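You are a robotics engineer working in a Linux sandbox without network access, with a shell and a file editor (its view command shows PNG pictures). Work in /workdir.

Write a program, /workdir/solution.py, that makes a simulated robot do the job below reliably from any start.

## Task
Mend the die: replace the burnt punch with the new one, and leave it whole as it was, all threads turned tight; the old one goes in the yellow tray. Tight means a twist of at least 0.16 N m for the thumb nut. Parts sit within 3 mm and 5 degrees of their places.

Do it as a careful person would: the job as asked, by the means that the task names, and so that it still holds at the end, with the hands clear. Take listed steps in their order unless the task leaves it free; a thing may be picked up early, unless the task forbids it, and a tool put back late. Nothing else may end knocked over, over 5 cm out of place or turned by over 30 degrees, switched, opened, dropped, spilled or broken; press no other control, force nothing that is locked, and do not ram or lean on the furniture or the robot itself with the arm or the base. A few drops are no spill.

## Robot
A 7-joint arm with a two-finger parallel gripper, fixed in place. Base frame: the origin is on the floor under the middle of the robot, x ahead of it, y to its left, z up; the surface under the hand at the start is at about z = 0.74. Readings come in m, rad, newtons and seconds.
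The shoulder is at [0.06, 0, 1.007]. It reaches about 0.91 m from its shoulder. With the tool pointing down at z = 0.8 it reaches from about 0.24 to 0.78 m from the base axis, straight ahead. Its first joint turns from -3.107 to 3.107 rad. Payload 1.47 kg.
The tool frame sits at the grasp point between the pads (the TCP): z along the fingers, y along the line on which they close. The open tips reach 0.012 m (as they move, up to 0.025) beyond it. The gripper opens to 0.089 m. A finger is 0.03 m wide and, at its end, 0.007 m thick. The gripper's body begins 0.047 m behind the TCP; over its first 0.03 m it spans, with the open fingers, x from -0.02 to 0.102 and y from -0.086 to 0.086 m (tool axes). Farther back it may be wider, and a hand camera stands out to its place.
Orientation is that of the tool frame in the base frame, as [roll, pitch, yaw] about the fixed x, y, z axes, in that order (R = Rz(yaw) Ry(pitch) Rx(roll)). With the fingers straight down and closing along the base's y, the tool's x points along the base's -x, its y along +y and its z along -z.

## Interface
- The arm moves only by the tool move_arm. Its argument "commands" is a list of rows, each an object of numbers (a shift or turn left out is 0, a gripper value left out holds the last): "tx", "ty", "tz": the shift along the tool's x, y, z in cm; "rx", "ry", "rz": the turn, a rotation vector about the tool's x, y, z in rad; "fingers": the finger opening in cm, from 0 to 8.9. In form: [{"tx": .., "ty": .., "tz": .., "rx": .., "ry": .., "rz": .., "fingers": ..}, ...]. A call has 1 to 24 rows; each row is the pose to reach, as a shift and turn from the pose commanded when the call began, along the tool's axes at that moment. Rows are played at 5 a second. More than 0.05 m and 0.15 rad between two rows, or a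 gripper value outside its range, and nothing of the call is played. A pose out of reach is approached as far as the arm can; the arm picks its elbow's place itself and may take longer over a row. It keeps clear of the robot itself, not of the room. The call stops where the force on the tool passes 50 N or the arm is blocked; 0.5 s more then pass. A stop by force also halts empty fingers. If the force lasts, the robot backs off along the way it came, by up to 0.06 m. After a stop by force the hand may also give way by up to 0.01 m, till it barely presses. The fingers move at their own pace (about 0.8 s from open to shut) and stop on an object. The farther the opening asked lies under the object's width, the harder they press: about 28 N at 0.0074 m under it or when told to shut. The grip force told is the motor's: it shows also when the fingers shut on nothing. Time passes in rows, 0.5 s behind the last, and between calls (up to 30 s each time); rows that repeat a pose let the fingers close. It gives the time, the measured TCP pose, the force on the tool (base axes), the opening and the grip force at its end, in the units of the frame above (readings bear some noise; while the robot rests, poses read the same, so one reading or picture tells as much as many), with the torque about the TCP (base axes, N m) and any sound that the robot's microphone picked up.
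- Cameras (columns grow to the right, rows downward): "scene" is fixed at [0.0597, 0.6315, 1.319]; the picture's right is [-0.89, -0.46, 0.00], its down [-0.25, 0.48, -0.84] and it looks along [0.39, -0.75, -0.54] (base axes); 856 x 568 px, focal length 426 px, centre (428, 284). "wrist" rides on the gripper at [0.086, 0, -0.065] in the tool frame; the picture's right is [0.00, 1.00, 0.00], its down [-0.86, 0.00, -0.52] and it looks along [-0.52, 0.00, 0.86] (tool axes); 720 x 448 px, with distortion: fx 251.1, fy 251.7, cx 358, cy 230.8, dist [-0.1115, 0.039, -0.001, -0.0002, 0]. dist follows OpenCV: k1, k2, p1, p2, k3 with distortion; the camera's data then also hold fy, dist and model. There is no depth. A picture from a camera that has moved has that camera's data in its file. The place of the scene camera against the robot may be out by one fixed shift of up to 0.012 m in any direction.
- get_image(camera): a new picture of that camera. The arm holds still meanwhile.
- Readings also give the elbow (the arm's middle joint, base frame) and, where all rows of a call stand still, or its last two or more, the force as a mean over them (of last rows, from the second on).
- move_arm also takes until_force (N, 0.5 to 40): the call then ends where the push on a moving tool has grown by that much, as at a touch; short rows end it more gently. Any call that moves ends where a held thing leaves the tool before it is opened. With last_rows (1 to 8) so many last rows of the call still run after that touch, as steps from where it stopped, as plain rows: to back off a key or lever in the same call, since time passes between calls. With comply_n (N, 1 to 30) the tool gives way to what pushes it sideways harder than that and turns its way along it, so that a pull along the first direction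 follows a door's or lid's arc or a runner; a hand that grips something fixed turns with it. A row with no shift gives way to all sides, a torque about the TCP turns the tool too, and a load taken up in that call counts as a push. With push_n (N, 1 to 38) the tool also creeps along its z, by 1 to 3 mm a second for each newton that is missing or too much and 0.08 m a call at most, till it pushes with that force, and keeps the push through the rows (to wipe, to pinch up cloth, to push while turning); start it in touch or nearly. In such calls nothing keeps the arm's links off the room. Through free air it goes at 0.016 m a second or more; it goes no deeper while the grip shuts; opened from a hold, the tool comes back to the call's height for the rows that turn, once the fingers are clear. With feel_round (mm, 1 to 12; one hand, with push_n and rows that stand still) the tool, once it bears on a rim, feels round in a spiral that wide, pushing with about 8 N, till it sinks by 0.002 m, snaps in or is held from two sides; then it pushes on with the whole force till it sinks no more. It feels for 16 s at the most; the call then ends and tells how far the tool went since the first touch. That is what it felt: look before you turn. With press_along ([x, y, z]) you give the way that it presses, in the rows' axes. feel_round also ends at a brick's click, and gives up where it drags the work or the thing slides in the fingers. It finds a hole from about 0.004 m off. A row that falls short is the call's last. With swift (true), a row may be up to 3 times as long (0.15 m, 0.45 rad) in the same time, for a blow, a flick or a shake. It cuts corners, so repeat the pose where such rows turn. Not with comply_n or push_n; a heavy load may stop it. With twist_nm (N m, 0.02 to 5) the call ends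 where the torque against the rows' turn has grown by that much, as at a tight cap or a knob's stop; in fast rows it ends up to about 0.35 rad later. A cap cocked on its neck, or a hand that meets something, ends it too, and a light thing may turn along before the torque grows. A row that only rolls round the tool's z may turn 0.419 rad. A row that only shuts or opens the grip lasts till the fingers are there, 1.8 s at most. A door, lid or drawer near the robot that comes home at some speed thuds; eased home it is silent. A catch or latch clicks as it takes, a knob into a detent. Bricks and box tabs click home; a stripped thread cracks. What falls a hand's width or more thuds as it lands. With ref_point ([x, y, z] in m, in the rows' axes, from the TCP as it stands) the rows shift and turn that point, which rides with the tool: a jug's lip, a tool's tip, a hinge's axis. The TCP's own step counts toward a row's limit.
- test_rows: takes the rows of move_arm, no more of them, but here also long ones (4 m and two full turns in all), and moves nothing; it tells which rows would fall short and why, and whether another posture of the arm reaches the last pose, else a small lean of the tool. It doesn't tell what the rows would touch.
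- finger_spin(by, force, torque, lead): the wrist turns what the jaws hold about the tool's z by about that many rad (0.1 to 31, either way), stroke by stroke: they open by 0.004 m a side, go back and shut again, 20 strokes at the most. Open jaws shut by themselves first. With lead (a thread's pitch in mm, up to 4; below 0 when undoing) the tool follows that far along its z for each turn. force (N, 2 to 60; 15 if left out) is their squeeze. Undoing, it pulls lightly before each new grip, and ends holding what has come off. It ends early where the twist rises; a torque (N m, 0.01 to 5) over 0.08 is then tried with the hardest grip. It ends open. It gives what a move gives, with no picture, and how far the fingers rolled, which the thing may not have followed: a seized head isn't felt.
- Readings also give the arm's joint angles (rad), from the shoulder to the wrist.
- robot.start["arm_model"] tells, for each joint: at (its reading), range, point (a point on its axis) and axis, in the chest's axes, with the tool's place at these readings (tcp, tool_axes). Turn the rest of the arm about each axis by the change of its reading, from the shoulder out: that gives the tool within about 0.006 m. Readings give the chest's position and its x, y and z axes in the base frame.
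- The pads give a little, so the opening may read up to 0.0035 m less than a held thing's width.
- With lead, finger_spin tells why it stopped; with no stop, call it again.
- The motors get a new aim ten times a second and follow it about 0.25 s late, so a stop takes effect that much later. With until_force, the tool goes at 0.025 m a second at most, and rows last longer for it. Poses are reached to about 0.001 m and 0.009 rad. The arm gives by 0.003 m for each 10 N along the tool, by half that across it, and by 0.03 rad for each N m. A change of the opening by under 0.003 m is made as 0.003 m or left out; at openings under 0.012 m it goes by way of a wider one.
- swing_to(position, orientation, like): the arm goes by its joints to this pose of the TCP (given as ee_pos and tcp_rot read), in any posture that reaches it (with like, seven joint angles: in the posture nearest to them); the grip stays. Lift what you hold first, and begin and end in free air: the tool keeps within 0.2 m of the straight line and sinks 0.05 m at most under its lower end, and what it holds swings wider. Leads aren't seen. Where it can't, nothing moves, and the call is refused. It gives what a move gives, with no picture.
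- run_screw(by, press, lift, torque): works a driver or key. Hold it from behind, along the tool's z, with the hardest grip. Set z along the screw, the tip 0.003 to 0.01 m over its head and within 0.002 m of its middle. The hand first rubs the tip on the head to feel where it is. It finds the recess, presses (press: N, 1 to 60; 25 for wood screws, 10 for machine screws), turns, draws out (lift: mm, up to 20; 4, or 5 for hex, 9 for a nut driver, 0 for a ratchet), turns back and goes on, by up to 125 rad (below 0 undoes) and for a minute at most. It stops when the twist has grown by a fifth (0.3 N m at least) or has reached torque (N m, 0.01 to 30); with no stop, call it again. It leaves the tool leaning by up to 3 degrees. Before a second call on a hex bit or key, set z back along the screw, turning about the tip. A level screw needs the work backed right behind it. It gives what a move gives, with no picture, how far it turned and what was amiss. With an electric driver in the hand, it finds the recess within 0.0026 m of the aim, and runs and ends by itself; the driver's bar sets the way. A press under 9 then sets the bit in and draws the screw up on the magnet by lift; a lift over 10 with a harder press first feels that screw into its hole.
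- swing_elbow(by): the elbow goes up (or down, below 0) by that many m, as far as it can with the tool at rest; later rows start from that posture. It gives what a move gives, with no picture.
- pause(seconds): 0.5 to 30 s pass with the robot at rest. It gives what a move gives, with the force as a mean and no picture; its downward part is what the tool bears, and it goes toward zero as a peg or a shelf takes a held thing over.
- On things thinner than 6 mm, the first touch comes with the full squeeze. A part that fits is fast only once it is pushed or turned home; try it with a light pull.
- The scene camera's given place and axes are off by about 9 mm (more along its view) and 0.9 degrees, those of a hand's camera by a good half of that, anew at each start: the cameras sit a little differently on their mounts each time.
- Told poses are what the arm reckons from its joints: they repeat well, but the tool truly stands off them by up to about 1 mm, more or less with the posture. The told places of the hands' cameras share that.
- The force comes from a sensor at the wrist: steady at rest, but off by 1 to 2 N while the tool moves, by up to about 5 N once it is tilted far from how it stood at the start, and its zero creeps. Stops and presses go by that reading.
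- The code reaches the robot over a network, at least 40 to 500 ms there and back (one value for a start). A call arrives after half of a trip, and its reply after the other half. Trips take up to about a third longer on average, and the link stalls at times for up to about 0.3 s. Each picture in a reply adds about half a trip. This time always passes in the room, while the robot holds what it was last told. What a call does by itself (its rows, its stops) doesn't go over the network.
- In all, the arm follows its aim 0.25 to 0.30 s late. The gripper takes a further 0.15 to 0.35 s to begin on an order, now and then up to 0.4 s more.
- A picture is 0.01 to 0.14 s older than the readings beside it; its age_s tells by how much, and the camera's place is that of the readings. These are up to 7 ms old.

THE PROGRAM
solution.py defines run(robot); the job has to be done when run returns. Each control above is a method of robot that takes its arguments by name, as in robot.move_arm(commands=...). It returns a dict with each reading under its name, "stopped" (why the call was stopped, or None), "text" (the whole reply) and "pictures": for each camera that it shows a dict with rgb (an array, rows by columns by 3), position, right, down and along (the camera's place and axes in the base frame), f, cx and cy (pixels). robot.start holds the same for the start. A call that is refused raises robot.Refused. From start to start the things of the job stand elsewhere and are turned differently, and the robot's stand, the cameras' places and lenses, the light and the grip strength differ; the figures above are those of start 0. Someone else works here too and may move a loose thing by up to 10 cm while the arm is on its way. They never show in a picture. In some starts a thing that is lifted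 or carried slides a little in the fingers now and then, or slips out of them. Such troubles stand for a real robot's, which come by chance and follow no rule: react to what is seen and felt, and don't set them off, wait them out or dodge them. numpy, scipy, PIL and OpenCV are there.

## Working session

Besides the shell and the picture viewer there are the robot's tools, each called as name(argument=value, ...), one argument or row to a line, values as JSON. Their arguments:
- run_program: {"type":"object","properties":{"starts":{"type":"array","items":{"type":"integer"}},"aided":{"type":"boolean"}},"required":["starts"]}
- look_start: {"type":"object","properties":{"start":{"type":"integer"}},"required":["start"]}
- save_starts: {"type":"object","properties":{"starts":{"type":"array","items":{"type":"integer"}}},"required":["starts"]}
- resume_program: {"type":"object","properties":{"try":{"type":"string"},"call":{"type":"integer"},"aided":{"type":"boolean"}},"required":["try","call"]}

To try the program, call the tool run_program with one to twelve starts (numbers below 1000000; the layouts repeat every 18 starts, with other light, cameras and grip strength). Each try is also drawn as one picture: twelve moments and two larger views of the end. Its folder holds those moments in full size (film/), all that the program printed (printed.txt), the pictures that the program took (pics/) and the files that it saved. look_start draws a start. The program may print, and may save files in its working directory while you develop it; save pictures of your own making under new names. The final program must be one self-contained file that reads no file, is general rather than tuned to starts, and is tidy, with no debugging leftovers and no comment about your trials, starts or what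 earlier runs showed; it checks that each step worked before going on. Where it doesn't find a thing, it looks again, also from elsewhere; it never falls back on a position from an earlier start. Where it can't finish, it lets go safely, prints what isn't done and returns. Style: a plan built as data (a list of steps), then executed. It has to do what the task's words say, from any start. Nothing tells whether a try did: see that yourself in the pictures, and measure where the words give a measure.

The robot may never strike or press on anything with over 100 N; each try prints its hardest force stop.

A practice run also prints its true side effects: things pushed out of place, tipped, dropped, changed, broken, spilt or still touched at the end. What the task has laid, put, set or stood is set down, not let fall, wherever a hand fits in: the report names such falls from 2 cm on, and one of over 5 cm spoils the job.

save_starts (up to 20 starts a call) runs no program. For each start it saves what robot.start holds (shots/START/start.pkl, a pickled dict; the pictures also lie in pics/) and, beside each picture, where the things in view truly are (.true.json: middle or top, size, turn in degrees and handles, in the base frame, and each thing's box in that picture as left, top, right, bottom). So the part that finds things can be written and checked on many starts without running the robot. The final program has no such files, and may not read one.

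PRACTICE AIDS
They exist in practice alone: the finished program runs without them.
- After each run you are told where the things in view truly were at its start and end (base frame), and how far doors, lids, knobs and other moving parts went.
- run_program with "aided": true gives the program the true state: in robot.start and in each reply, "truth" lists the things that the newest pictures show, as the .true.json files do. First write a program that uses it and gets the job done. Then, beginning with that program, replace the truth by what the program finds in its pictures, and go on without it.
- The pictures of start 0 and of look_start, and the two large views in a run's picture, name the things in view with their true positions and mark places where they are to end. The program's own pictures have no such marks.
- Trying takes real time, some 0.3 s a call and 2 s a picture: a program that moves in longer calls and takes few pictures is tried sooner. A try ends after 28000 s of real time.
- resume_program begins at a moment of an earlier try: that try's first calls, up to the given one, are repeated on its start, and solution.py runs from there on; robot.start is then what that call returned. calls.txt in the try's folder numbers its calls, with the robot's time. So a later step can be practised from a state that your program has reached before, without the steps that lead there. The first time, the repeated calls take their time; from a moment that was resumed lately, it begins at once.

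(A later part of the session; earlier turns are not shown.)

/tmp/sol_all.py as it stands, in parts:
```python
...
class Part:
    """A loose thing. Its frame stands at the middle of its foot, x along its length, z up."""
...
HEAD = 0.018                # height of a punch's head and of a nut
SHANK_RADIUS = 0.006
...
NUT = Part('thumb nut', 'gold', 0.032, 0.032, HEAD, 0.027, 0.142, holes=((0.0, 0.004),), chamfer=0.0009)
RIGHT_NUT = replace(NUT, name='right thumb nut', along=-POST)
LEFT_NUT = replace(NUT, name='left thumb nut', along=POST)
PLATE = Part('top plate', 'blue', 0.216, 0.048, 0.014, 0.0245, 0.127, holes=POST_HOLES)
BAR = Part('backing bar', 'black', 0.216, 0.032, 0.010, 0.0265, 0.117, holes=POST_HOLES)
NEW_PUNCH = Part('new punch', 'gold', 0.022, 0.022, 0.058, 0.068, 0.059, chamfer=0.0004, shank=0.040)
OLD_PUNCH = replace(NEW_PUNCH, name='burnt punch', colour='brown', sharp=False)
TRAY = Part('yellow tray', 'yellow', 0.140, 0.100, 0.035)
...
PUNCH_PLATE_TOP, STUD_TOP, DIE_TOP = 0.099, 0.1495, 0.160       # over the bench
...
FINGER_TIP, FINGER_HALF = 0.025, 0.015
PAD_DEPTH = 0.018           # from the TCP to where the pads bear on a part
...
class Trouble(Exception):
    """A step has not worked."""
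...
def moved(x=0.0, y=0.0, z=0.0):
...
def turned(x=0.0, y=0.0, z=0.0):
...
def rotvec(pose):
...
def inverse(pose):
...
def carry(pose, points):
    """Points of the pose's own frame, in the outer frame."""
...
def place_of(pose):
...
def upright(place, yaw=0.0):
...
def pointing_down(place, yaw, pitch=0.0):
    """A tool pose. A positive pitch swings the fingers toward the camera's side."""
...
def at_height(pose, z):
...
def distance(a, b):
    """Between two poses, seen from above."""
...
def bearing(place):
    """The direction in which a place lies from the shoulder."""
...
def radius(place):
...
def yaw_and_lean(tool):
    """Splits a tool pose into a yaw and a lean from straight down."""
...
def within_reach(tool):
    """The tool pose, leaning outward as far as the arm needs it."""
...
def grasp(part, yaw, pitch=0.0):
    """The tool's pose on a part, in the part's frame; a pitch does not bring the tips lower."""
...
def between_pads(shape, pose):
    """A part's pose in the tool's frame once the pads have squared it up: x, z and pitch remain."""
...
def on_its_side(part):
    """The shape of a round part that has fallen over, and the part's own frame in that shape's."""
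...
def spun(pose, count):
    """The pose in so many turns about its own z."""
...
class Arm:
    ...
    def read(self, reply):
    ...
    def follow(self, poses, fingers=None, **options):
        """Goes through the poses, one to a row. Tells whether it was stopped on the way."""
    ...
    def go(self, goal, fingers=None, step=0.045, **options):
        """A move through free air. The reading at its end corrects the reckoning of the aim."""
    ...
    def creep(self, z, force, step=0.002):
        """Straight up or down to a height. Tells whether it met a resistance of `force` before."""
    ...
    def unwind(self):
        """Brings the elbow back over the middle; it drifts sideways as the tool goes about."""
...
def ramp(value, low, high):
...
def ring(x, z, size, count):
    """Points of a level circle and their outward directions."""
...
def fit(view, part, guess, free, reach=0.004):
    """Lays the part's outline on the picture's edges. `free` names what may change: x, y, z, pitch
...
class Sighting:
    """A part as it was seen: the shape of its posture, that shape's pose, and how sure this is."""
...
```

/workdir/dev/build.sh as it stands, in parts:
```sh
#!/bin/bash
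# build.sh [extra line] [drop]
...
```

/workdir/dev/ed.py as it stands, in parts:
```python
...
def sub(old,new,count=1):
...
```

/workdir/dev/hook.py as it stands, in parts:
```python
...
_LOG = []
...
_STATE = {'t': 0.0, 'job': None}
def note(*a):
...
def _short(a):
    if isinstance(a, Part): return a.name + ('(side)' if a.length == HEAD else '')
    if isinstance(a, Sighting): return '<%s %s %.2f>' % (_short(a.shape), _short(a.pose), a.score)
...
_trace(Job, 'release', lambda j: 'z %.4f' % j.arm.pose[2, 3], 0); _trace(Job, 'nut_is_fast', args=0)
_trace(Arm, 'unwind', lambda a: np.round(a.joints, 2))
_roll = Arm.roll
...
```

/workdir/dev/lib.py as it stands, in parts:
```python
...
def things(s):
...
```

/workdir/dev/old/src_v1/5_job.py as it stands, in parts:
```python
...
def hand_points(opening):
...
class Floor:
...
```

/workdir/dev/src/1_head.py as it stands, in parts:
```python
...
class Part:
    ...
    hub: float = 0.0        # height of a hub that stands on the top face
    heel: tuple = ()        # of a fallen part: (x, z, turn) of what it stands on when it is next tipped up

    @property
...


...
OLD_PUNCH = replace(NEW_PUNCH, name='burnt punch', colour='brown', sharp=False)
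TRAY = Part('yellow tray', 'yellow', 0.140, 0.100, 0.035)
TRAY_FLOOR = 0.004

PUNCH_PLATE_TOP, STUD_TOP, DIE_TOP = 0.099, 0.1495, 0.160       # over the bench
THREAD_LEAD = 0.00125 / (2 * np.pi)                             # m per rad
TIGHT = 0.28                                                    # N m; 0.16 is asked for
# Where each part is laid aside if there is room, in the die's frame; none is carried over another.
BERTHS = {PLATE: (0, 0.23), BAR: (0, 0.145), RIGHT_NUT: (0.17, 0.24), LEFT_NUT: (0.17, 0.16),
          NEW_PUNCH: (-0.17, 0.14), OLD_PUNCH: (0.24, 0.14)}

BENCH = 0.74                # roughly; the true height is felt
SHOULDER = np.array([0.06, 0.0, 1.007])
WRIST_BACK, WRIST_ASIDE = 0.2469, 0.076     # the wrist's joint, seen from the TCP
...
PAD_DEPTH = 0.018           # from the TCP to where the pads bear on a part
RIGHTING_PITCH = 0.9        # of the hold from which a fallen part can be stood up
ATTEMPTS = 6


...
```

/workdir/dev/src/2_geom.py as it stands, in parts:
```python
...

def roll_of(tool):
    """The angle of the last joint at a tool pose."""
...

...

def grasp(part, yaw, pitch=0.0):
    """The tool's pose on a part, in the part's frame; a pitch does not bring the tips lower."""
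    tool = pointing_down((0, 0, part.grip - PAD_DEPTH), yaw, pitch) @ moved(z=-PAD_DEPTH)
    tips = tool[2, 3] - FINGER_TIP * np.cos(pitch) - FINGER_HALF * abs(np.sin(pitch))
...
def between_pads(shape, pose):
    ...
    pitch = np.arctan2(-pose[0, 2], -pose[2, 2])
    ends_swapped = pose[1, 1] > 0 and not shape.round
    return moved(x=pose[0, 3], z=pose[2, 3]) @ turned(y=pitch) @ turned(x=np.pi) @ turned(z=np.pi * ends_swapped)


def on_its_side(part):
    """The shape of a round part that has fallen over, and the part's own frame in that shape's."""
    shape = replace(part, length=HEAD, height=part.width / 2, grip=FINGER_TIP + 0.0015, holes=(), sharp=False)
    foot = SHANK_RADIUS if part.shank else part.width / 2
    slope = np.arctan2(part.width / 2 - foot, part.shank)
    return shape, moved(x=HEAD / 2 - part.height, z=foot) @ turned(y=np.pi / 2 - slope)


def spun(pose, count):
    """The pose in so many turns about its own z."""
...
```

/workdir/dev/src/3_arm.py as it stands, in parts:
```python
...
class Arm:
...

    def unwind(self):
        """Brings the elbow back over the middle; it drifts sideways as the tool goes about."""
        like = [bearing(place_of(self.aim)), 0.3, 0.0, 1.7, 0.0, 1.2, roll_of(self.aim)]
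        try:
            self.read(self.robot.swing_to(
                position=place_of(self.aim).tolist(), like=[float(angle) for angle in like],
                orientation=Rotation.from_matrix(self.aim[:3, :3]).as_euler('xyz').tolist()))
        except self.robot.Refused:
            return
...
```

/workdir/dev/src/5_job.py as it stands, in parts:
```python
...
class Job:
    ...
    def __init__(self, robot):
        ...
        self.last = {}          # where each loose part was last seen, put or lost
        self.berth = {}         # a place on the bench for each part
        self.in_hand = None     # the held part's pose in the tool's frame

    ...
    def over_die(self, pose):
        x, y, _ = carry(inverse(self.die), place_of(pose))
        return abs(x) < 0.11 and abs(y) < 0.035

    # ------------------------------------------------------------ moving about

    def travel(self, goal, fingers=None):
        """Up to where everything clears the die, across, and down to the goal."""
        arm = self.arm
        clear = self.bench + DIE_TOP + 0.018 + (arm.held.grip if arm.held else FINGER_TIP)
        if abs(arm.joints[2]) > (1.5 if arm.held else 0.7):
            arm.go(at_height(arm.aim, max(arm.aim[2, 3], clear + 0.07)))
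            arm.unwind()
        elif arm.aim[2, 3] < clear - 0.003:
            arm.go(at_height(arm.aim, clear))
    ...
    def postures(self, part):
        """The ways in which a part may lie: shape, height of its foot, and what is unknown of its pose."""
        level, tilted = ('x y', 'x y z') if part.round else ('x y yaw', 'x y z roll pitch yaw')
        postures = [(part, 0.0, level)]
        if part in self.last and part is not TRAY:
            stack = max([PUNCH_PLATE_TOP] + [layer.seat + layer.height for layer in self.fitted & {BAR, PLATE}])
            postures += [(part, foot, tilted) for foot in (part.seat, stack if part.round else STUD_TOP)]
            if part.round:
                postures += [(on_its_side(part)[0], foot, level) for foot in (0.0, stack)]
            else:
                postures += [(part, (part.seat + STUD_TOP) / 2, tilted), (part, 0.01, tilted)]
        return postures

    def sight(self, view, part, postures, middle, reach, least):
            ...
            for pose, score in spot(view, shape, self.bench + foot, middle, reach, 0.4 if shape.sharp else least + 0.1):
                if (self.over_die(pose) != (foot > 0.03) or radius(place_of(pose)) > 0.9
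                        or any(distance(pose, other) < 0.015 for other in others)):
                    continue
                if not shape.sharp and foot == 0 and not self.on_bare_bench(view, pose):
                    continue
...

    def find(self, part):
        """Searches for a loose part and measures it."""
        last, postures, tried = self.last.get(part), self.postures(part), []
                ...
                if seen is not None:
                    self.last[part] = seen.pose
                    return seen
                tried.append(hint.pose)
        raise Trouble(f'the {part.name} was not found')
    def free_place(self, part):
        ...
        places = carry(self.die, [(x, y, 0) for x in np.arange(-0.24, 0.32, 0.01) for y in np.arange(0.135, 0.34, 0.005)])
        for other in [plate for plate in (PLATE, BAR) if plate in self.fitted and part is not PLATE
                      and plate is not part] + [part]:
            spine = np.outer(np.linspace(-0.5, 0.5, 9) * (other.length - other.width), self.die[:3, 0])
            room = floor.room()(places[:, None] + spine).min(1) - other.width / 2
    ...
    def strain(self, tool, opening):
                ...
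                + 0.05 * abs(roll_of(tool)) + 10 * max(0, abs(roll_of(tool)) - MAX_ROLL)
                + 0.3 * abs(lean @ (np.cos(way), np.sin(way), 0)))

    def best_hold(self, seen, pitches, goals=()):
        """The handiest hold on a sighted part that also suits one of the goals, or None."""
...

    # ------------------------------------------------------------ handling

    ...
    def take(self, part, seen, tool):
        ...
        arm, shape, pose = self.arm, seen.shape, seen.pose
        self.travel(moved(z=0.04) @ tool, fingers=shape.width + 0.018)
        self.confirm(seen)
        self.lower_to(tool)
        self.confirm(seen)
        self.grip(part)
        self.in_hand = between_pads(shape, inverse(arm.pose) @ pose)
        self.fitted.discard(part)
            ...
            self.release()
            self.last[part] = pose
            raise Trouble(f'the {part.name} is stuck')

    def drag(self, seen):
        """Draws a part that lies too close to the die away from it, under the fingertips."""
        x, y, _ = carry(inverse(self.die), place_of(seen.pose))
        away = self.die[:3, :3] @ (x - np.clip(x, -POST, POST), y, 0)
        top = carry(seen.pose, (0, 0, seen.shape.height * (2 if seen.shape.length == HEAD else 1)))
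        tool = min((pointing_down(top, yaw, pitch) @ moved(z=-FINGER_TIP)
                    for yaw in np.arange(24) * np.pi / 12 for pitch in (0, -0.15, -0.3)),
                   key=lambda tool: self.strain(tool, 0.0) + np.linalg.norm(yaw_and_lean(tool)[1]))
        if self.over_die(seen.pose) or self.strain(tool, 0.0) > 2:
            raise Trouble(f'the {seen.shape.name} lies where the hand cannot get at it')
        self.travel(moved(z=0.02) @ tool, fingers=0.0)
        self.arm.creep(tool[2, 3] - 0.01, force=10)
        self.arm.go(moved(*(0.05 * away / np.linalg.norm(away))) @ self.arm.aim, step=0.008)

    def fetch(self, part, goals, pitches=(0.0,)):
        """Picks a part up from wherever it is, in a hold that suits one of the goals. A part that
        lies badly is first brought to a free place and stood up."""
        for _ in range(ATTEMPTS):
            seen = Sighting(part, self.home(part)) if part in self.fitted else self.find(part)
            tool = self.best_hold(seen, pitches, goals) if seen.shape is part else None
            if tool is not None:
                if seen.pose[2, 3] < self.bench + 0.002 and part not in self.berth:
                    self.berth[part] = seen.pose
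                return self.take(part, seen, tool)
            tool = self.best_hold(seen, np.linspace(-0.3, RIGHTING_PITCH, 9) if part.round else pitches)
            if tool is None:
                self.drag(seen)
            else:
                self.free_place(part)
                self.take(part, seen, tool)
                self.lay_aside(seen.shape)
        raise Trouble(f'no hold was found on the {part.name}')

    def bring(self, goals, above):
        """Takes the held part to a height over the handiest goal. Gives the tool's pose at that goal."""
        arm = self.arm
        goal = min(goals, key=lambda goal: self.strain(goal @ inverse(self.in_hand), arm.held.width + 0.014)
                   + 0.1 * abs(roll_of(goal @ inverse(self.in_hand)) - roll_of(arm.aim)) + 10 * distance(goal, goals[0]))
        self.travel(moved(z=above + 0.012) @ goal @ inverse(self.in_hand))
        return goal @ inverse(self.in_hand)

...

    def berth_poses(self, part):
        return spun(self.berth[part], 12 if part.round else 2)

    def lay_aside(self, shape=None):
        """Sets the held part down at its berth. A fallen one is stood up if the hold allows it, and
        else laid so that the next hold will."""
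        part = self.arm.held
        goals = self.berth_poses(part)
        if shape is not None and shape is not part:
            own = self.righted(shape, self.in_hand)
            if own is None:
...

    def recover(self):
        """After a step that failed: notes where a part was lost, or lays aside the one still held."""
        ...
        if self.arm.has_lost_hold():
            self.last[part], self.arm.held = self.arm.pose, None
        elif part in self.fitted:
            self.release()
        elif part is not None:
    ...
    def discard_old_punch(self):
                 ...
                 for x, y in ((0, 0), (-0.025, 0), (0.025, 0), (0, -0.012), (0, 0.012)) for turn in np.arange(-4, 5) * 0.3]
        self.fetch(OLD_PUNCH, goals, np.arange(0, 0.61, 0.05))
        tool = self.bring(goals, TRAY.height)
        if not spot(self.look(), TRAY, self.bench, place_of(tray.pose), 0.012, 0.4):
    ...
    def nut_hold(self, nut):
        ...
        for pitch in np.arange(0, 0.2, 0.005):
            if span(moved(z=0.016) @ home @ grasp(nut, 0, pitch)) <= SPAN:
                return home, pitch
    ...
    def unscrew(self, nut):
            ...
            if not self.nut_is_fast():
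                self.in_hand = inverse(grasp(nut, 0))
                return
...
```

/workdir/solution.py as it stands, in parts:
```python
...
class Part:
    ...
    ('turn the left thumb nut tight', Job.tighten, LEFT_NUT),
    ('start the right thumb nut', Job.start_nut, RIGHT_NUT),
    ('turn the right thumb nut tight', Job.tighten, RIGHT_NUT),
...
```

```bash
cd /workdir/dev; cat ed.py; cat > e1.py <<'E'
from ed import sub
# ---- head
sub('''    heel: tuple = ()        # of a fallen part: (x, z, turn) of what it stands on when it is next tipped up
''','''    ahead: float = 0.0      # x of the pads' middle when it is taken
    heel: tuple = ()        # if it has to be tipped up: x and z of its next foot, and the turn about y
''')
sub('''TRAY = Part('yellow tray', 'yellow', 0.140, 0.100, 0.035)
TRAY_FLOOR = 0.004
''','''TRAY = Part('yellow tray', 'yellow', 0.140, 0.100, 0.035)
TRAY_FLOOR = 0.004

# The shapes of parts that have fallen over. A lying punch's frame is under its head.
NUT_ON_FACE = replace(NUT, height=0.014, hub=0.004, ahead=0.008, heel=(-0.016, 0.007, np.pi / 2))
NUT_ON_RIM = Part('thumb nut', 'gold', 0.014, 0.032, 0.016, 0.0265, sharp=False, ahead=0.008,
                  heel=(-0.011, 0.016, np.pi / 2))
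LYING_PUNCH = Part('new punch', 'gold', HEAD, 0.022, 0.011, 0.0265, shank=0.040, sharp=False,
                   heel=(-0.049, 0.006, np.radians(83)))
ON_ITS_SIDE = {RIGHT_NUT: NUT_ON_RIM, LEFT_NUT: NUT_ON_RIM, NEW_PUNCH: LYING_PUNCH,
               OLD_PUNCH: replace(LYING_PUNCH, name='burnt punch', colour='brown', heel=())}
''')
sub("RIGHT_NUT: (0.17, 0.24), LEFT_NUT: (0.17, 0.16)","RIGHT_NUT: (0.25, 0.17), LEFT_NUT: (0.17, 0.16)")
sub('''RIGHTING_PITCH = 0.9        # of the hold from which a fallen part can be stood up
ATTEMPTS = 6
''','''ATTEMPTS = 8
''')
# ---- geometry
sub('''def roll_of(tool):''','''def tilt(tool):
    return np.linalg.norm(yaw_and_lean(tool)[1])


def roll_of(tool):''')
sub('''def grasp(part, yaw, pitch=0.0):''','''def grasp(part, pitch=0.0):''')
sub('''pointing_down((0, 0, part.grip - PAD_DEPTH), yaw, pitch)''','''pointing_down((part.ahead, 0, part.grip - PAD_DEPTH), 0.0, pitch)''')
sub('''    ends_swapped = pose[1, 1] > 0 and not shape.round
''','''    ends_swapped = pose[1, 1] > 0 and shape.shank > 0 and not shape.round
''')
sub('''def on_its_side(part):
    """The shape of a round part that has fallen over, and the part's own frame in that shape's."""
    shape = replace(part, length=HEAD, height=part.width / 2, grip=FINGER_TIP + 0.0015, holes=(), sharp=False)
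    foot = SHANK_RADIUS if part.shank else part.width / 2
    slope = np.arctan2(part.width / 2 - foot, part.shank)
    return shape, moved(x=HEAD / 2 - part.height, z=foot) @ turned(y=np.pi / 2 - slope)


''','')
# ---- arm
sub('''    def unwind(self):
        """Brings the elbow back over the middle; it drifts sideways as the tool goes about."""
        like = [bearing(place_of(self.aim)), 0.3, 0.0, 1.7, 0.0, 1.2, roll_of(self.aim)]
        try:
            self.read(self.robot.swing_to(
                position=place_of(self.aim).tolist(), like=[float(angle) for angle in like],
                orientation=Rotation.from_matrix(self.aim[:3, :3]).as_euler('xyz').tolist()))
''','''    def swing(self, goal):
        """Goes by the joints, if the arm can, to a posture with the elbow over the middle."""
        like = [bearing(place_of(goal)), 0.3, 0.0, 1.7, 0.0, 1.2 - 1.6 * tilt(goal), roll_of(goal)]
        try:
            self.read(self.robot.swing_to(
                position=place_of(goal).tolist(), like=[float(angle) for angle in like],
                orientation=Rotation.from_matrix(goal[:3, :3]).as_euler('xyz').tolist()))
''')
# ---- job
sub('''        self.berth = {}         # a place on the bench for each part
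''','''        self.dropped = set()
        self.berth = {}         # a place on the bench for each part
        self.failed = []        # tool poses from which the part now wanted could not be gripped
''')
sub('''        return abs(x) < 0.11 and abs(y) < 0.035

''','''        return abs(x) < 0.11 and abs(y) < 0.035

    def top(self):
        """The height of the die's uppermost plate as it now stands."""
        return max([PUNCH_PLATE_TOP] + [layer.seat + layer.height for layer in self.fitted & {BAR, PLATE}])

''')
sub('''        """Up to where everything clears the die, across, and down to the goal."""''',
'''        """Up to where everything clears the die, across, and down to the goal. The arm goes by its
        joints when the wrist has to bend over or the elbow has drifted aside."""''')
sub('''        if abs(arm.joints[2]) > (1.5 if arm.held else 0.7):
            arm.go(at_height(arm.aim, max(arm.aim[2, 3], clear + 0.07)))
            arm.unwind()
''','''        if (tilt(arm.aim) > 1) != (tilt(goal) > 1) or abs(arm.joints[2]) > (1.5 if arm.held else 0.7):
            arm.go(at_height(arm.aim, max(arm.aim[2, 3], clear + 0.07)))
            arm.swing(within_reach(at_height(goal, max(goal[2, 3], clear + 0.07))))
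''')
sub('''        level, tilted = ('x y', 'x y z') if part.round else ('x y yaw', 'x y z roll pitch yaw')
        postures = [(part, 0.0, level)]
        if part in self.last and part is not TRAY:
            stack = max([PUNCH_PLATE_TOP] + [layer.seat + layer.height for layer in self.fitted & {BAR, PLATE}])
            postures += [(part, foot, tilted) for foot in (part.seat, stack if part.round else STUD_TOP)]
            if part.round:
                postures += [(on_its_side(part)[0], foot, level) for foot in (0.0, stack)]
            else:
                postures += [(part, (part.seat + STUD_TOP) / 2, tilted), (part, 0.01, tilted)]
        return postures
''','''        if part not in self.last or part is TRAY:
            return [(part, 0.0, 'x y' if part.round else 'x y yaw')]
        if part.round:
            return ([(part, foot, 'x y') for foot in (0.0, self.top(), part.seat if part.shank else STUD_TOP)]
                    + [(ON_ITS_SIDE[part], foot, '') for foot in (0.0, self.top())])
        return [(part, 0.0, 'x y yaw')] + [(part, foot, 'x y z roll pitch yaw') for foot in (
            part.seat, (part.seat + STUD_TOP) / 2, STUD_TOP, 0.01)]

    def can_lie(self, part, pose, foot):
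        """Whether a part at this place would have its foot at that height over the bench."""
        if not self.over_die(pose):
            return foot < 0.03 and radius(place_of(pose)) < 0.9
        if part.round and distance(pose, self.home(part)) < 0.007:
            return foot == STUD_TOP or (part.shank > 0 and foot > 0.03)
        return foot == self.top() if part.round else foot > 0.03
''')
sub('''                if (self.over_die(pose) != (foot > 0.03) or radius(place_of(pose)) > 0.9
                        or any(distance(pose, other) < 0.015 for other in others)):
                    continue
''','''                if not self.can_lie(part, pose, foot) or any(distance(pose, other) < 0.015 for other in others):
                    continue
''')
sub('''    def find(self, part):
''','''    def side_up(self, seen):
        """Tells from a close and slanting view whether a nut lies on its hub or on its face."""
        tools = [moved(z=0.06) @ pose @ grasp(NUT) for pose in spun(seen.pose, 12)]
        self.travel(min(tools, key=lambda tool: self.strain(tool, 0.07)), fingers=0.07)
        view = self.look()
        shape = max((seen.shape, NUT_ON_FACE), key=lambda shape: fit(view, shape, seen.pose, 'x y')[1])
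        return replace(seen, shape=shape)

    def find(self, part):
''')
sub('''                    self.last[part] = seen.pose
                    return seen
''','''                    self.last[part] = seen.pose
                    return self.side_up(seen) if seen.shape.along and part in self.dropped else seen
''')
sub('''        for other in [plate for plate in (PLATE, BAR) if plate in self.fitted and part is not PLATE
                      and plate is not part] + [part]:
''','''        waiting = [plate for plate in (PLATE, BAR) if plate in self.fitted and part.round]
        for other in waiting + [part]:
''')
sub('''                + 0.3 * abs(lean @ (np.cos(way), np.sin(way), 0)))
''','''                + 0.3 * abs(lean @ (np.cos(way), np.sin(way), 0)) + 2 * max(0, np.linalg.norm(lean) - 1.3))
''')
src=open('src/5_job.py').read()
a=src.index('    def best_hold('); b=src.index('    # ------------------------------------------------------------ handling')
sub(src[a:b],'''    def floor_round(self, seen, view):
        """The free room round a sighted part, as a view shows it."""
        floor = Floor(view, place_of(seen.pose), 0.22, self.bench)
        floor.claim(seen.pose, 1.3 * seen.shape.length, 1.3 * seen.shape.width, bare=True)
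        if not seen.shape.round:
            floor.claim(seen.pose @ moved(x=-seen.shape.shank / 2), 1.8 * seen.shape.shank, seen.shape.width, bare=True)
        return floor.room()

    def clutter(self, tool, opening, room):
        """How close the lower parts of the hand come to other things. Over 1 a finger would land on one."""
        points = carry(tool, hand_points(opening)[0])
        heights, gaps = points[:, 2] - self.bench, room(points)
        if heights.min() > 0.08:
            return 0.0
        return 0.9 * np.mean(ramp(gaps[heights <= 0.08], 0.015, 0)) + np.any((heights < 0.02) & (gaps == 0))

    def best_hold(self, seen, pitches, goals=()):
        """The handiest hold on a sighted part that also suits one of the goals, or None."""
        shape, opening = seen.shape, seen.shape.width + 0.018
        room = seen.view and self.floor_round(seen, seen.view)
        options = []
        for pose in spun(seen.pose, 24 if shape.round and room else 2):
            for pitch in pitches:
                tool = pose @ grasp(shape, pitch)
                strain, clutter = self.strain(tool, opening), self.clutter(tool, opening, room) if room else 0.0
                if max(strain, clutter) >= 1 or (room and self.has_failed(tool)):
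                    continue
                in_hand = between_pads(shape, inverse(tool) @ seen.pose)
                arrival = min([self.strain(goal @ inverse(in_hand), opening) for goal in goals], default=0)
                if arrival < 1:
                    options.append((strain + arrival + abs(pitch) + 2 * clutter, tool))
        return min(options, key=lambda option: option[0])[1] if options else None

    def has_failed(self, tool):
        return any(distance(tool, other) < 0.025 and np.linalg.norm(rotvec(inverse(other) @ tool)) < 0.7
                   for other in self.failed)

''')
sub('''        self.travel(moved(z=0.04) @ tool, fingers=shape.width + 0.018)
        self.confirm(seen)
        self.lower_to(tool)
        self.confirm(seen)
        self.grip(part)
''','''        self.failed.append(tool)
        self.travel(moved(z=0.04) @ tool, fingers=shape.width + 0.018)
        self.confirm(seen)
        self.lower_to(tool)
        self.confirm(seen)
        self.grip(part)
        self.failed.clear()
''')
sub('''            self.last[part] = pose
            raise Trouble(f'the {part.name} is stuck')
''','''            self.last[part] = pose
            if part.along and self.over_die(pose):      # a nut whose thread has taken
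                self.fitted.add(part)
            raise Trouble(f'the {part.name} is stuck')
''')
src=open('src/5_job.py').read()
a=src.index('    def drag('); b=src.index('    def bring(')
sub(src[a:b],'''    def drag(self, seen):
        """Draws a part that lies too close to other things into the open, under the fingertips."""
        arm, shape = self.arm, seen.shape
        self.failed.clear()
        room = self.floor_round(seen, self.look_down(place_of(seen.pose), 0.33))
        spine = carry(seen.pose, np.outer(np.linspace(-0.5, 0.5, 9) * max(0, shape.length - shape.width), (1, 0, 0)))
        way = max(ring(0, 0, 0.055, 24)[0], key=lambda way: sum(room(spine + t * way).min() for t in (0.3, 0.6, 1)))
        top = carry(seen.pose, (0, 0, shape.height + shape.hub if shape.sharp else shape.width))
        tool = min((pointing_down(top, yaw, pitch) @ moved(z=-FINGER_TIP)
                    for yaw in np.arange(24) * np.pi / 12 for pitch in (0, -0.15, -0.3)),
                   key=lambda tool: self.strain(tool, 0.0) + self.clutter(tool, 0.0, room) + tilt(tool))
        if self.over_die(seen.pose) or self.strain(tool, 0.0) > 2:
            raise Trouble(f'the {shape.name} lies where the hand cannot get at it')
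        self.travel(moved(z=0.025) @ tool, fingers=0.0)
        arm.creep(tool[2, 3] - 0.01, force=5)
        arm.follow([moved(*(t * way)) @ arm.aim for t in np.maximum(0, np.linspace(-0.4, 1, 15))], push_n=12)
        arm.aim = arm.pose
        arm.go(moved(z=0.035) @ arm.aim, step=0.02)

    def stand(self, shape):
        """Where a fallen part is to be when it has been tipped up: on top of the die, since the hand
        lying level needs room under it."""
        x, z, turn = shape.heel
        return self.in_die(0, self.top()) @ turned(z=-np.pi / 2) @ inverse(moved(x=x, z=z) @ turned(y=turn))

    def fetch(self, part, goals, pitches=(0.0,)):
        """Picks a part up from wherever it is, in a hold that suits one of the goals, and gives its
        shape. One that has fallen over is first tipped up, one that lies badly first moved."""
        for _ in range(ATTEMPTS):
            seen = Sighting(part, self.home(part)) if part in self.fitted else self.find(part)
            stands = [self.stand(seen.shape)] if seen.shape.heel else []
            tool = self.best_hold(seen, np.arange(-0.25, 0.11, 0.05) if stands else pitches, stands or goals)
            if tool is not None:
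                self.take(part, seen, tool)
                if not stands:
                    return seen.shape
                self.set_down(self.bring(stands, 0.01))
                continue
            tool = self.best_hold(seen, np.arange(-0.3, 0.61, 0.15) if part.round else pitches)
            if tool is None:
                self.drag(seen)
            else:
                self.free_place(part)
                self.take(part, seen, tool)
                self.lay_aside()
        raise Trouble(f'no hold was found on the {part.name}')

''')
src=open('src/5_job.py').read()
a=src.index('    def berth_poses('); b=src.index('    def recover(')
sub(src[a:b],'''    def berth_poses(self, part):
        if not part.round:
            return spun(self.berth[part], 2)
        place = place_of(self.berth[part])
        return [upright(place, bearing(place) + turn) for turn in np.arange(-3, 4) * 0.5]

    def lay_aside(self):
        self.set_down(self.bring(self.berth_poses(self.arm.held), 0.015))

''')
sub('''            self.last[part], self.arm.held = self.arm.pose, None
''','''            self.last[part], self.arm.held = self.arm.pose, None
            self.dropped.add(part)
''')
sub('''        self.fetch(OLD_PUNCH, goals, np.arange(0, 0.61, 0.05))
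''','''        if self.fetch(OLD_PUNCH, goals, np.arange(0, 0.61, 0.05)) is not OLD_PUNCH:
            goals = [goal @ moved(x=0.01) for goal in goals]        # it lies, with its shank behind
''')
sub('''        arm = self.arm
        home, pitch = self.nut_hold(nut)
        goal = moved(z=STUD_TOP - nut.seat) @ home
''','''        if nut in self.fitted:
            return
        arm = self.arm
        home, pitch = self.nut_hold(nut)
        goal = moved(z=STUD_TOP - nut.seat) @ home
''')
import re
s=open('src/5_job.py').read()
s=s.replace('grasp(nut, 0, pitch)','grasp(nut, pitch)').replace('grasp(nut, 0)','grasp(nut)')
open('src/5_job.py','w').write(s)
E
python e1.py; sed -i "s/_trace(Arm, 'unwind'/_trace(Job, 'side_up', args=0); _trace(Arm, 'swing'/; s/('(side)' if a.length == HEAD else '')/('(face)' if a.hub else '(side)' if a.grip == 0.0265 and not a.seat else '')/" hook.py; ./build.sh; grep -n "grasp(" src/*.py
```

```text
import glob
def sub(old,new,count=1):
    hits=[p for p in glob.glob('/workdir/dev/src/*.py') if old in open(p).read()]
    assert len(hits)==1,(len(hits),old)
    s=open(hits[0]).read(); assert s.count(old)==count,(s.count(old),old); open(hits[0],'w').write(s.replace(old,new))
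1310 solution.py
src/2_geom.py:114:def grasp(part, pitch=0.0):
src/5_job.py:224:        tools = [moved(z=0.06) @ pose @ grasp(NUT) for pose in spun(seen.pose, 12)]
src/5_job.py:313:                tool = pose @ grasp(shape, pitch)
src/5_job.py:532:            if span(moved(z=0.016) @ home @ grasp(nut, pitch)) <= SPAN:
src/5_job.py:544:        seat = home @ grasp(nut, pitch)
src/5_job.py:553:                self.in_hand = inverse(grasp(nut))
src/5_job.py:582:        seat = home @ grasp(nut, pitch)
```

```bash
cd /workdir/dev; cat > planA.py <<'E'

def _flip_test(job):
    part = RIGHT_NUT
    seen = job.find(part); seen = replace(seen, shape=NUT_ON_FACE)
    stands = [job.stand(seen.shape)]
    job.take(part, seen, job.best_hold(seen, np.arange(-0.25, 0.11, 0.05), stands))
    job.set_down(job.bring(stands, 0.01))
    job.dropped.add(part)
PLAN = PLAN[:3] + [PLAN[5], ('flip', _flip_test), ('start the right thumb nut', Job.start_nut, RIGHT_NUT)]
E
cat > build.sh <<'E'
#!/bin/bash
# build.sh [extra line] [drop|-] [plan file]
cd /workdir; cat dev/src/*.py > solution.py; [ -n "$1" ] && echo "$1" >> solution.py; [ -n "$3" ] && cat dev/$3 >> solution.py; cat dev/hook.py >> solution.py; [ "$2" = drop ] && cat dev/drop.py >> solution.py; python -m py_compile solution.py && wc -l solution.py
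E
cat >> hook.py <<'E'
_fit = fit
def fit(view, part, guess, free, reach=0.004):
    r = _fit(view, part, guess, free, reach)
    import sys
    if sys._getframe(2).f_code.co_name == 'side_up': note('      side fit', _short(part), '%.2f' % r[1])
    return r
_look = Job.look
def _l(self, picture=None):
    v = _look(self, picture)
    odd = ['%s %s tilt %s' % (t['name'], np.round(carry(inverse(self.die), t['centre']), 3), t.get('tilt')) for t in _LOG[-1][2].get('truth', [])
           if 'centre' in t and abs(t.get('tilt') or 0) > 3 and t['name'].split()[-1] in ('nut', 'punch', 'plate', 'bar') and self.die is not None]
    if odd and odd != _STATE.get('odd'): note('      TRUE', odd)
    _STATE['odd'] = odd
    return v
Job.look = _l
E
./build.sh "" - planA.py
```

```text
1334 solution.py
```

run_program(
  starts=[12,15,0,8],
  aided=true,
)

```text
start 12: the program ran to its end; ended at 809 s after 331 calls; force stops 0; side effects: none; picture: runs/020_start12/film.png
truly, at the start (base frame, m): flange pilot middle [0.61, 0.09, 0.775], turned -90.0 degrees; punch plate middle [0.61, 0.09, 0.832], turned -90.0 degrees; black backing bar middle [0.61, 0.09, 0.862], turned -90.0 degrees; blue top plate middle [0.61, 0.09, 0.874], turned -90.0 degrees; silver punch middle [0.61, 0.136, 0.828], turned -90.0 degrees; new punch middle [0.482, 0.154, 0.769], turned 135.0 degrees; die anvil middle [0.61, 0.136, 0.771], turned -90.0 degrees; die spring middle [0.61, 0.178, 0.797], turned -90.0 degrees; die anvil middle [0.61, 0.044, 0.771], turned -90.0 degrees; die spring middle [0.61, 0.002, 0.797], turned -90.0 degrees; thumb nut middle [0.61, 0.178, 0.891], turned -90.0 degrees; thumb nut middle [0.61, 0.002, 0.891], turned -90.0 degrees; burnt punch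 middle [0.61, 0.044, 0.828], turned -90.0 degrees; yellow tray top [0.543, 0.329, 0.744], turned -86.0 degrees; yellow tray middle [0.543, 0.329, 0.757], turned -86.0 degrees
truly, at the end (base frame, m): flange pilot middle [0.61, 0.09, 0.775], turned -90.0 degrees; punch plate middle [0.61, 0.09, 0.832], turned -90.0 degrees; black backing bar middle [0.61, 0.09, 0.862], turned -90.0 degrees; blue top plate middle [0.61, 0.09, 0.874], turned -90.0 degrees; silver punch middle [0.61, 0.136, 0.828], turned -90.0 degrees; new punch middle [0.482, 0.154, 0.769], turned 135.0 degrees; die anvil middle [0.61, 0.136, 0.771], turned -90.0 degrees; die spring middle [0.61, 0.178, 0.797], turned -90.0 degrees; die anvil middle [0.61, 0.044, 0.771], turned -90.0 degrees; die spring middle [0.61, 0.002, 0.797], turned -90.0 degrees; thumb nut middle [0.61, 0.178, 0.891], turned -90.0 degrees; thumb nut middle [0.426, 0.401, 0.755], turned 137.0 degrees; burnt punch middle [0.61, 0.044, 0.828], turned -90.0 degrees; yellow tray top [0.543, 0.329, 0.744], turned -86.0 degrees; yellow tray middle [0.543, 0.329, 0.757], turned -86.0 degrees
solution.py:1260: UserWarning: Gimbal lock detected. Setting third angle to zero since it is not possible to uniquely determine all angles.
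  if isinstance(a, list): return '[' + ', '.join(_short(x) for x in a[:4]) + ']'
[215] flip: the thumb nut is not where it was
[290] start the right thumb nut: the thumb nut is not where it was
[355] start the right thumb nut: the thumb nut is not where it was
[430] start the right thumb nut: the thumb nut is not where it was
[506] start the right thumb nut: the thumb nut is not where it was
[579] start the right thumb nut: the thumb nut is not where it was
[653] start the right thumb nut: the thumb nut is not where it was
[731] start the right thumb nut: the thumb nut is not where it was
[804] start the right thumb nut: the thumb nut is not where it was
[804] Not done: start the right thumb nut.

start 15: the program ran to its end; ended at 386 s after 188 calls; force stops 0; side effects: none; picture: runs/020_start15/film.png
truly, at the start (base frame, m): flange pilot middle [0.636, -0.368, 0.775], turned -135.0 degrees; punch plate middle [0.636, -0.368, 0.832], turned -135.0 degrees; black backing bar middle [0.636, -0.368, 0.862], turned -135.0 degrees; blue top plate middle [0.636, -0.368, 0.874], turned -135.0 degrees; silver punch middle [0.669, -0.335, 0.828], turned -135.0 degrees; new punch middle [0.423, -0.492, 0.769], turned 71.0 degrees; die anvil middle [0.669, -0.335, 0.771], turned -135.0 degrees; die spring middle [0.699, -0.306, 0.797], turned -135.0 degrees; die anvil middle [0.604, -0.4, 0.771], turned -135.0 degrees; die spring middle [0.574, -0.43, 0.797], turned -135.0 degrees; thumb nut middle [0.699, -0.306, 0.891], turned -135.0 degrees; thumb nut middle [0.574, -0.43, 0.891], turned -135.0 degrees; burnt punch middle [0.604, -0.4, 0.828], turned -135.0 degrees; yellow tray top [0.745, -0.148, 0.744], turned -159.0 degrees; tape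 measure middle [0.339, -0.382, 0.773], turned -136.0 degrees
truly, at the end (base frame, m): flange pilot middle [0.636, -0.368, 0.775], turned -135.0 degrees; punch plate middle [0.636, -0.368, 0.832], turned -135.0 degrees; black backing bar middle [0.636, -0.368, 0.862], turned -135.0 degrees; blue top plate middle [0.636, -0.368, 0.874], turned -135.0 degrees; silver punch middle [0.669, -0.335, 0.828], turned -135.0 degrees; new punch middle [0.423, -0.492, 0.769], turned 71.0 degrees; die anvil middle [0.669, -0.335, 0.771], turned -135.0 degrees; die spring middle [0.699, -0.306, 0.797], turned -135.0 degrees; die anvil middle [0.604, -0.4, 0.771], turned -135.0 degrees; die spring middle [0.574, -0.43, 0.797], turned -135.0 degrees; thumb nut middle [0.699, -0.306, 0.891], turned -135.0 degrees; thumb nut middle [0.638, -0.364, 0.897], turned -135.0 degrees; burnt punch middle [0.604, -0.4, 0.828], turned -135.0 degrees; yellow tray top [0.745, -0.148, 0.744], turned -159.0 degrees; leaflet middle [0.7, -0.562, 0.873], turned -141.0 degrees; tape measure middle [0.339, -0.382, 0.773], turned -136.0 degrees
solution.py:1260: UserWarning: Gimbal lock detected. Setting third angle to zero since it is not possible to uniquely determine all angles.
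  if isinstance(a, list): return '[' + ', '.join(_short(x) for x in a[:4]) + ']'
[200] flip: the thumb nut is not where it was
[279] start the right thumb nut: the thumb nut is not where it was
[291] start the right thumb nut: the thumb nut lies where the hand cannot get at it
[310] start the right thumb nut: the thumb nut is not where it was
[322] start the right thumb nut: the thumb nut lies where the hand cannot get at it
[341] start the right thumb nut: the thumb nut is not where it was
[353] start the right thumb nut: the thumb nut lies where the hand cannot get at it
[372] start the right thumb nut: the thumb nut is not where it was
[384] start the right thumb nut: the thumb nut lies where the hand cannot get at it
[384] Not done: start the right thumb nut.

start 0: the program ran to its end; ended at 611 s after 282 calls; force stops 0; side effects: die nut on the floor; picture: runs/020_start0/film.png
truly, at the start (base frame, m): flange pilot middle [0.601, -0.262, 0.775], turned -135.0 degrees; punch plate middle [0.601, -0.262, 0.832], turned -135.0 degrees; black backing bar middle [0.601, -0.262, 0.862], turned -135.0 degrees; blue top plate middle [0.601, -0.262, 0.874], turned -135.0 degrees; silver punch middle [0.634, -0.229, 0.828], turned -135.0 degrees; new punch middle [0.488, -0.432, 0.769], turned 18.0 degrees; die anvil middle [0.634, -0.229, 0.771], turned -135.0 degrees; die spring middle [0.663, -0.2, 0.797], turned -135.0 degrees; die anvil middle [0.568, -0.294, 0.771], turned -135.0 degrees; die spring middle [0.539, -0.324, 0.797], turned -135.0 degrees; thumb nut middle [0.663, -0.2, 0.891], turned -135.0 degrees; thumb nut middle [0.539, -0.324, 0.891], turned -135.0 degrees; burnt punch middle [0.568, -0.294, 0.828], turned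 -135.0 degrees; tape measure middle [0.304, -0.276, 0.773], turned -136.0 degrees; green solenoid valve middle [0.258, -0.506, 0.765], turned -133.0 degrees; blue solenoid valve middle [0.208, -0.555, 0.765], turned -138.0 degrees
truly, at the end (base frame, m): flange pilot middle [0.601, -0.262, 0.775], turned -135.0 degrees; punch plate middle [0.601, -0.262, 0.832], turned -135.0 degrees; black backing bar middle [0.601, -0.262, 0.862], turned -135.0 degrees; blue top plate middle [0.601, -0.262, 0.874], turned -135.0 degrees; silver punch middle [0.634, -0.229, 0.828], turned -135.0 degrees; new punch middle [0.488, -0.432, 0.769], turned 18.0 degrees; die anvil middle [0.634, -0.229, 0.771], turned -135.0 degrees; die spring middle [0.663, -0.2, 0.797], turned -135.0 degrees; die anvil middle [0.568, -0.294, 0.771], turned -135.0 degrees; die spring middle [0.539, -0.324, 0.797], turned -135.0 degrees; thumb nut middle [0.663, -0.2, 0.891], turned -135.0 degrees; burnt punch middle [0.568, -0.294, 0.828], turned -135.0 degrees; leaflet middle [0.653, -0.498, 0.873], turned -131.0 degrees; orange solenoid valve middle [0.336, -0.583, 0.765], turned -131.0 degrees; tape measure middle [0.304, -0.276, 0.773], turned -136.0 degrees; green solenoid valve middle [0.258, -0.506, 0.765], turned -133.0 degrees
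[144] take off the right thumb nut: the right thumb nut slipped out of the fingers
solution.py:1260: UserWarning: Gimbal lock detected. Setting third angle to zero since it is not possible to uniquely determine all angles.
  if isinstance(a, list): return '[' + ', '.join(_short(x) for x in a[:4]) + ']'
[221] flip: the thumb nut is not where it was
[262] flip: the thumb nut is not where it was
[301] flip: the thumb nut is not where it was
[338] flip: the thumb nut is not where it was
[409] start the right thumb nut: the thumb nut is not where it was
[432] start the right thumb nut: the right thumb nut slipped out of the fingers
[443] start the right thumb nut: the thumb nut is not where it was
[467] start the right thumb nut: the right thumb nut slipped out of the fingers
[502] start the right thumb nut: the thumb nut is not where it was
[553] start the right thumb nut: the right thumb nut slipped out of the fingers
[584] start the right thumb nut: the thumb nut is not where it was
[608] start the right thumb nut: the fingers met something on their way down
[608] Not done: start the right thumb nut.

start 8: the program ran to its end; ended at 632 s after 298 calls; force stops 0; side effects: none; picture: runs/020_start8/film.png
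truly, at the start (base frame, m): flange pilot middle [0.495, -0.368, 0.775], turned -135.0 degrees; punch plate middle [0.495, -0.368, 0.832], turned -135.0 degrees; black backing bar middle [0.495, -0.368, 0.862], turned -135.0 degrees; blue top plate middle [0.495, -0.368, 0.874], turned -135.0 degrees; silver punch middle [0.527, -0.335, 0.828], turned -135.0 degrees; die anvil middle [0.527, -0.335, 0.771], turned -135.0 degrees; die spring middle [0.557, -0.306, 0.797], turned -135.0 degrees; die anvil middle [0.462, -0.4, 0.771], turned -135.0 degrees; die spring middle [0.433, -0.43, 0.797], turned -135.0 degrees; thumb nut middle [0.557, -0.306, 0.891], turned -135.0 degrees; thumb nut middle [0.433, -0.43, 0.891], turned -135.0 degrees; burnt punch middle [0.462, -0.4, 0.828], turned -135.0 degrees; yellow tray top [0.68, -0.202, 0.744], turned -151.0 degrees
truly, at the end (base frame, m): flange pilot middle [0.495, -0.368, 0.775], turned -135.0 degrees; punch plate middle [0.495, -0.368, 0.832], turned -135.0 degrees; blue top plate middle [0.495, -0.368, 0.874], turned -135.0 degrees; die spring middle [0.433, -0.43, 0.797], turned -135.0 degrees; thumb nut middle [0.492, -0.095, 0.756], turned -103.0 degrees; yellow tray middle [0.68, -0.202, 0.757], turned -151.0 degrees
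solution.py:1260: UserWarning: Gimbal lock detected. Setting third angle to zero since it is not possible to uniquely determine all angles.
  if isinstance(a, list): return '[' + ', '.join(_short(x) for x in a[:4]) + ']'
[233] start the right thumb nut: the thumb nut is not where it was
[290] start the right thumb nut: the thumb nut is not where it was
[322] start the right thumb nut: the right thumb nut slipped out of the fingers
[397] start the right thumb nut: the thumb nut is not where it was
[426] start the right thumb nut: the right thumb nut slipped out of the fingers
[499] start the right thumb nut: the thumb nut is not where it was
[558] start the right thumb nut: the thumb nut is not where it was
[628] start the right thumb nut: the thumb nut is not where it was
[628] Not done: start the right thumb nut.
```

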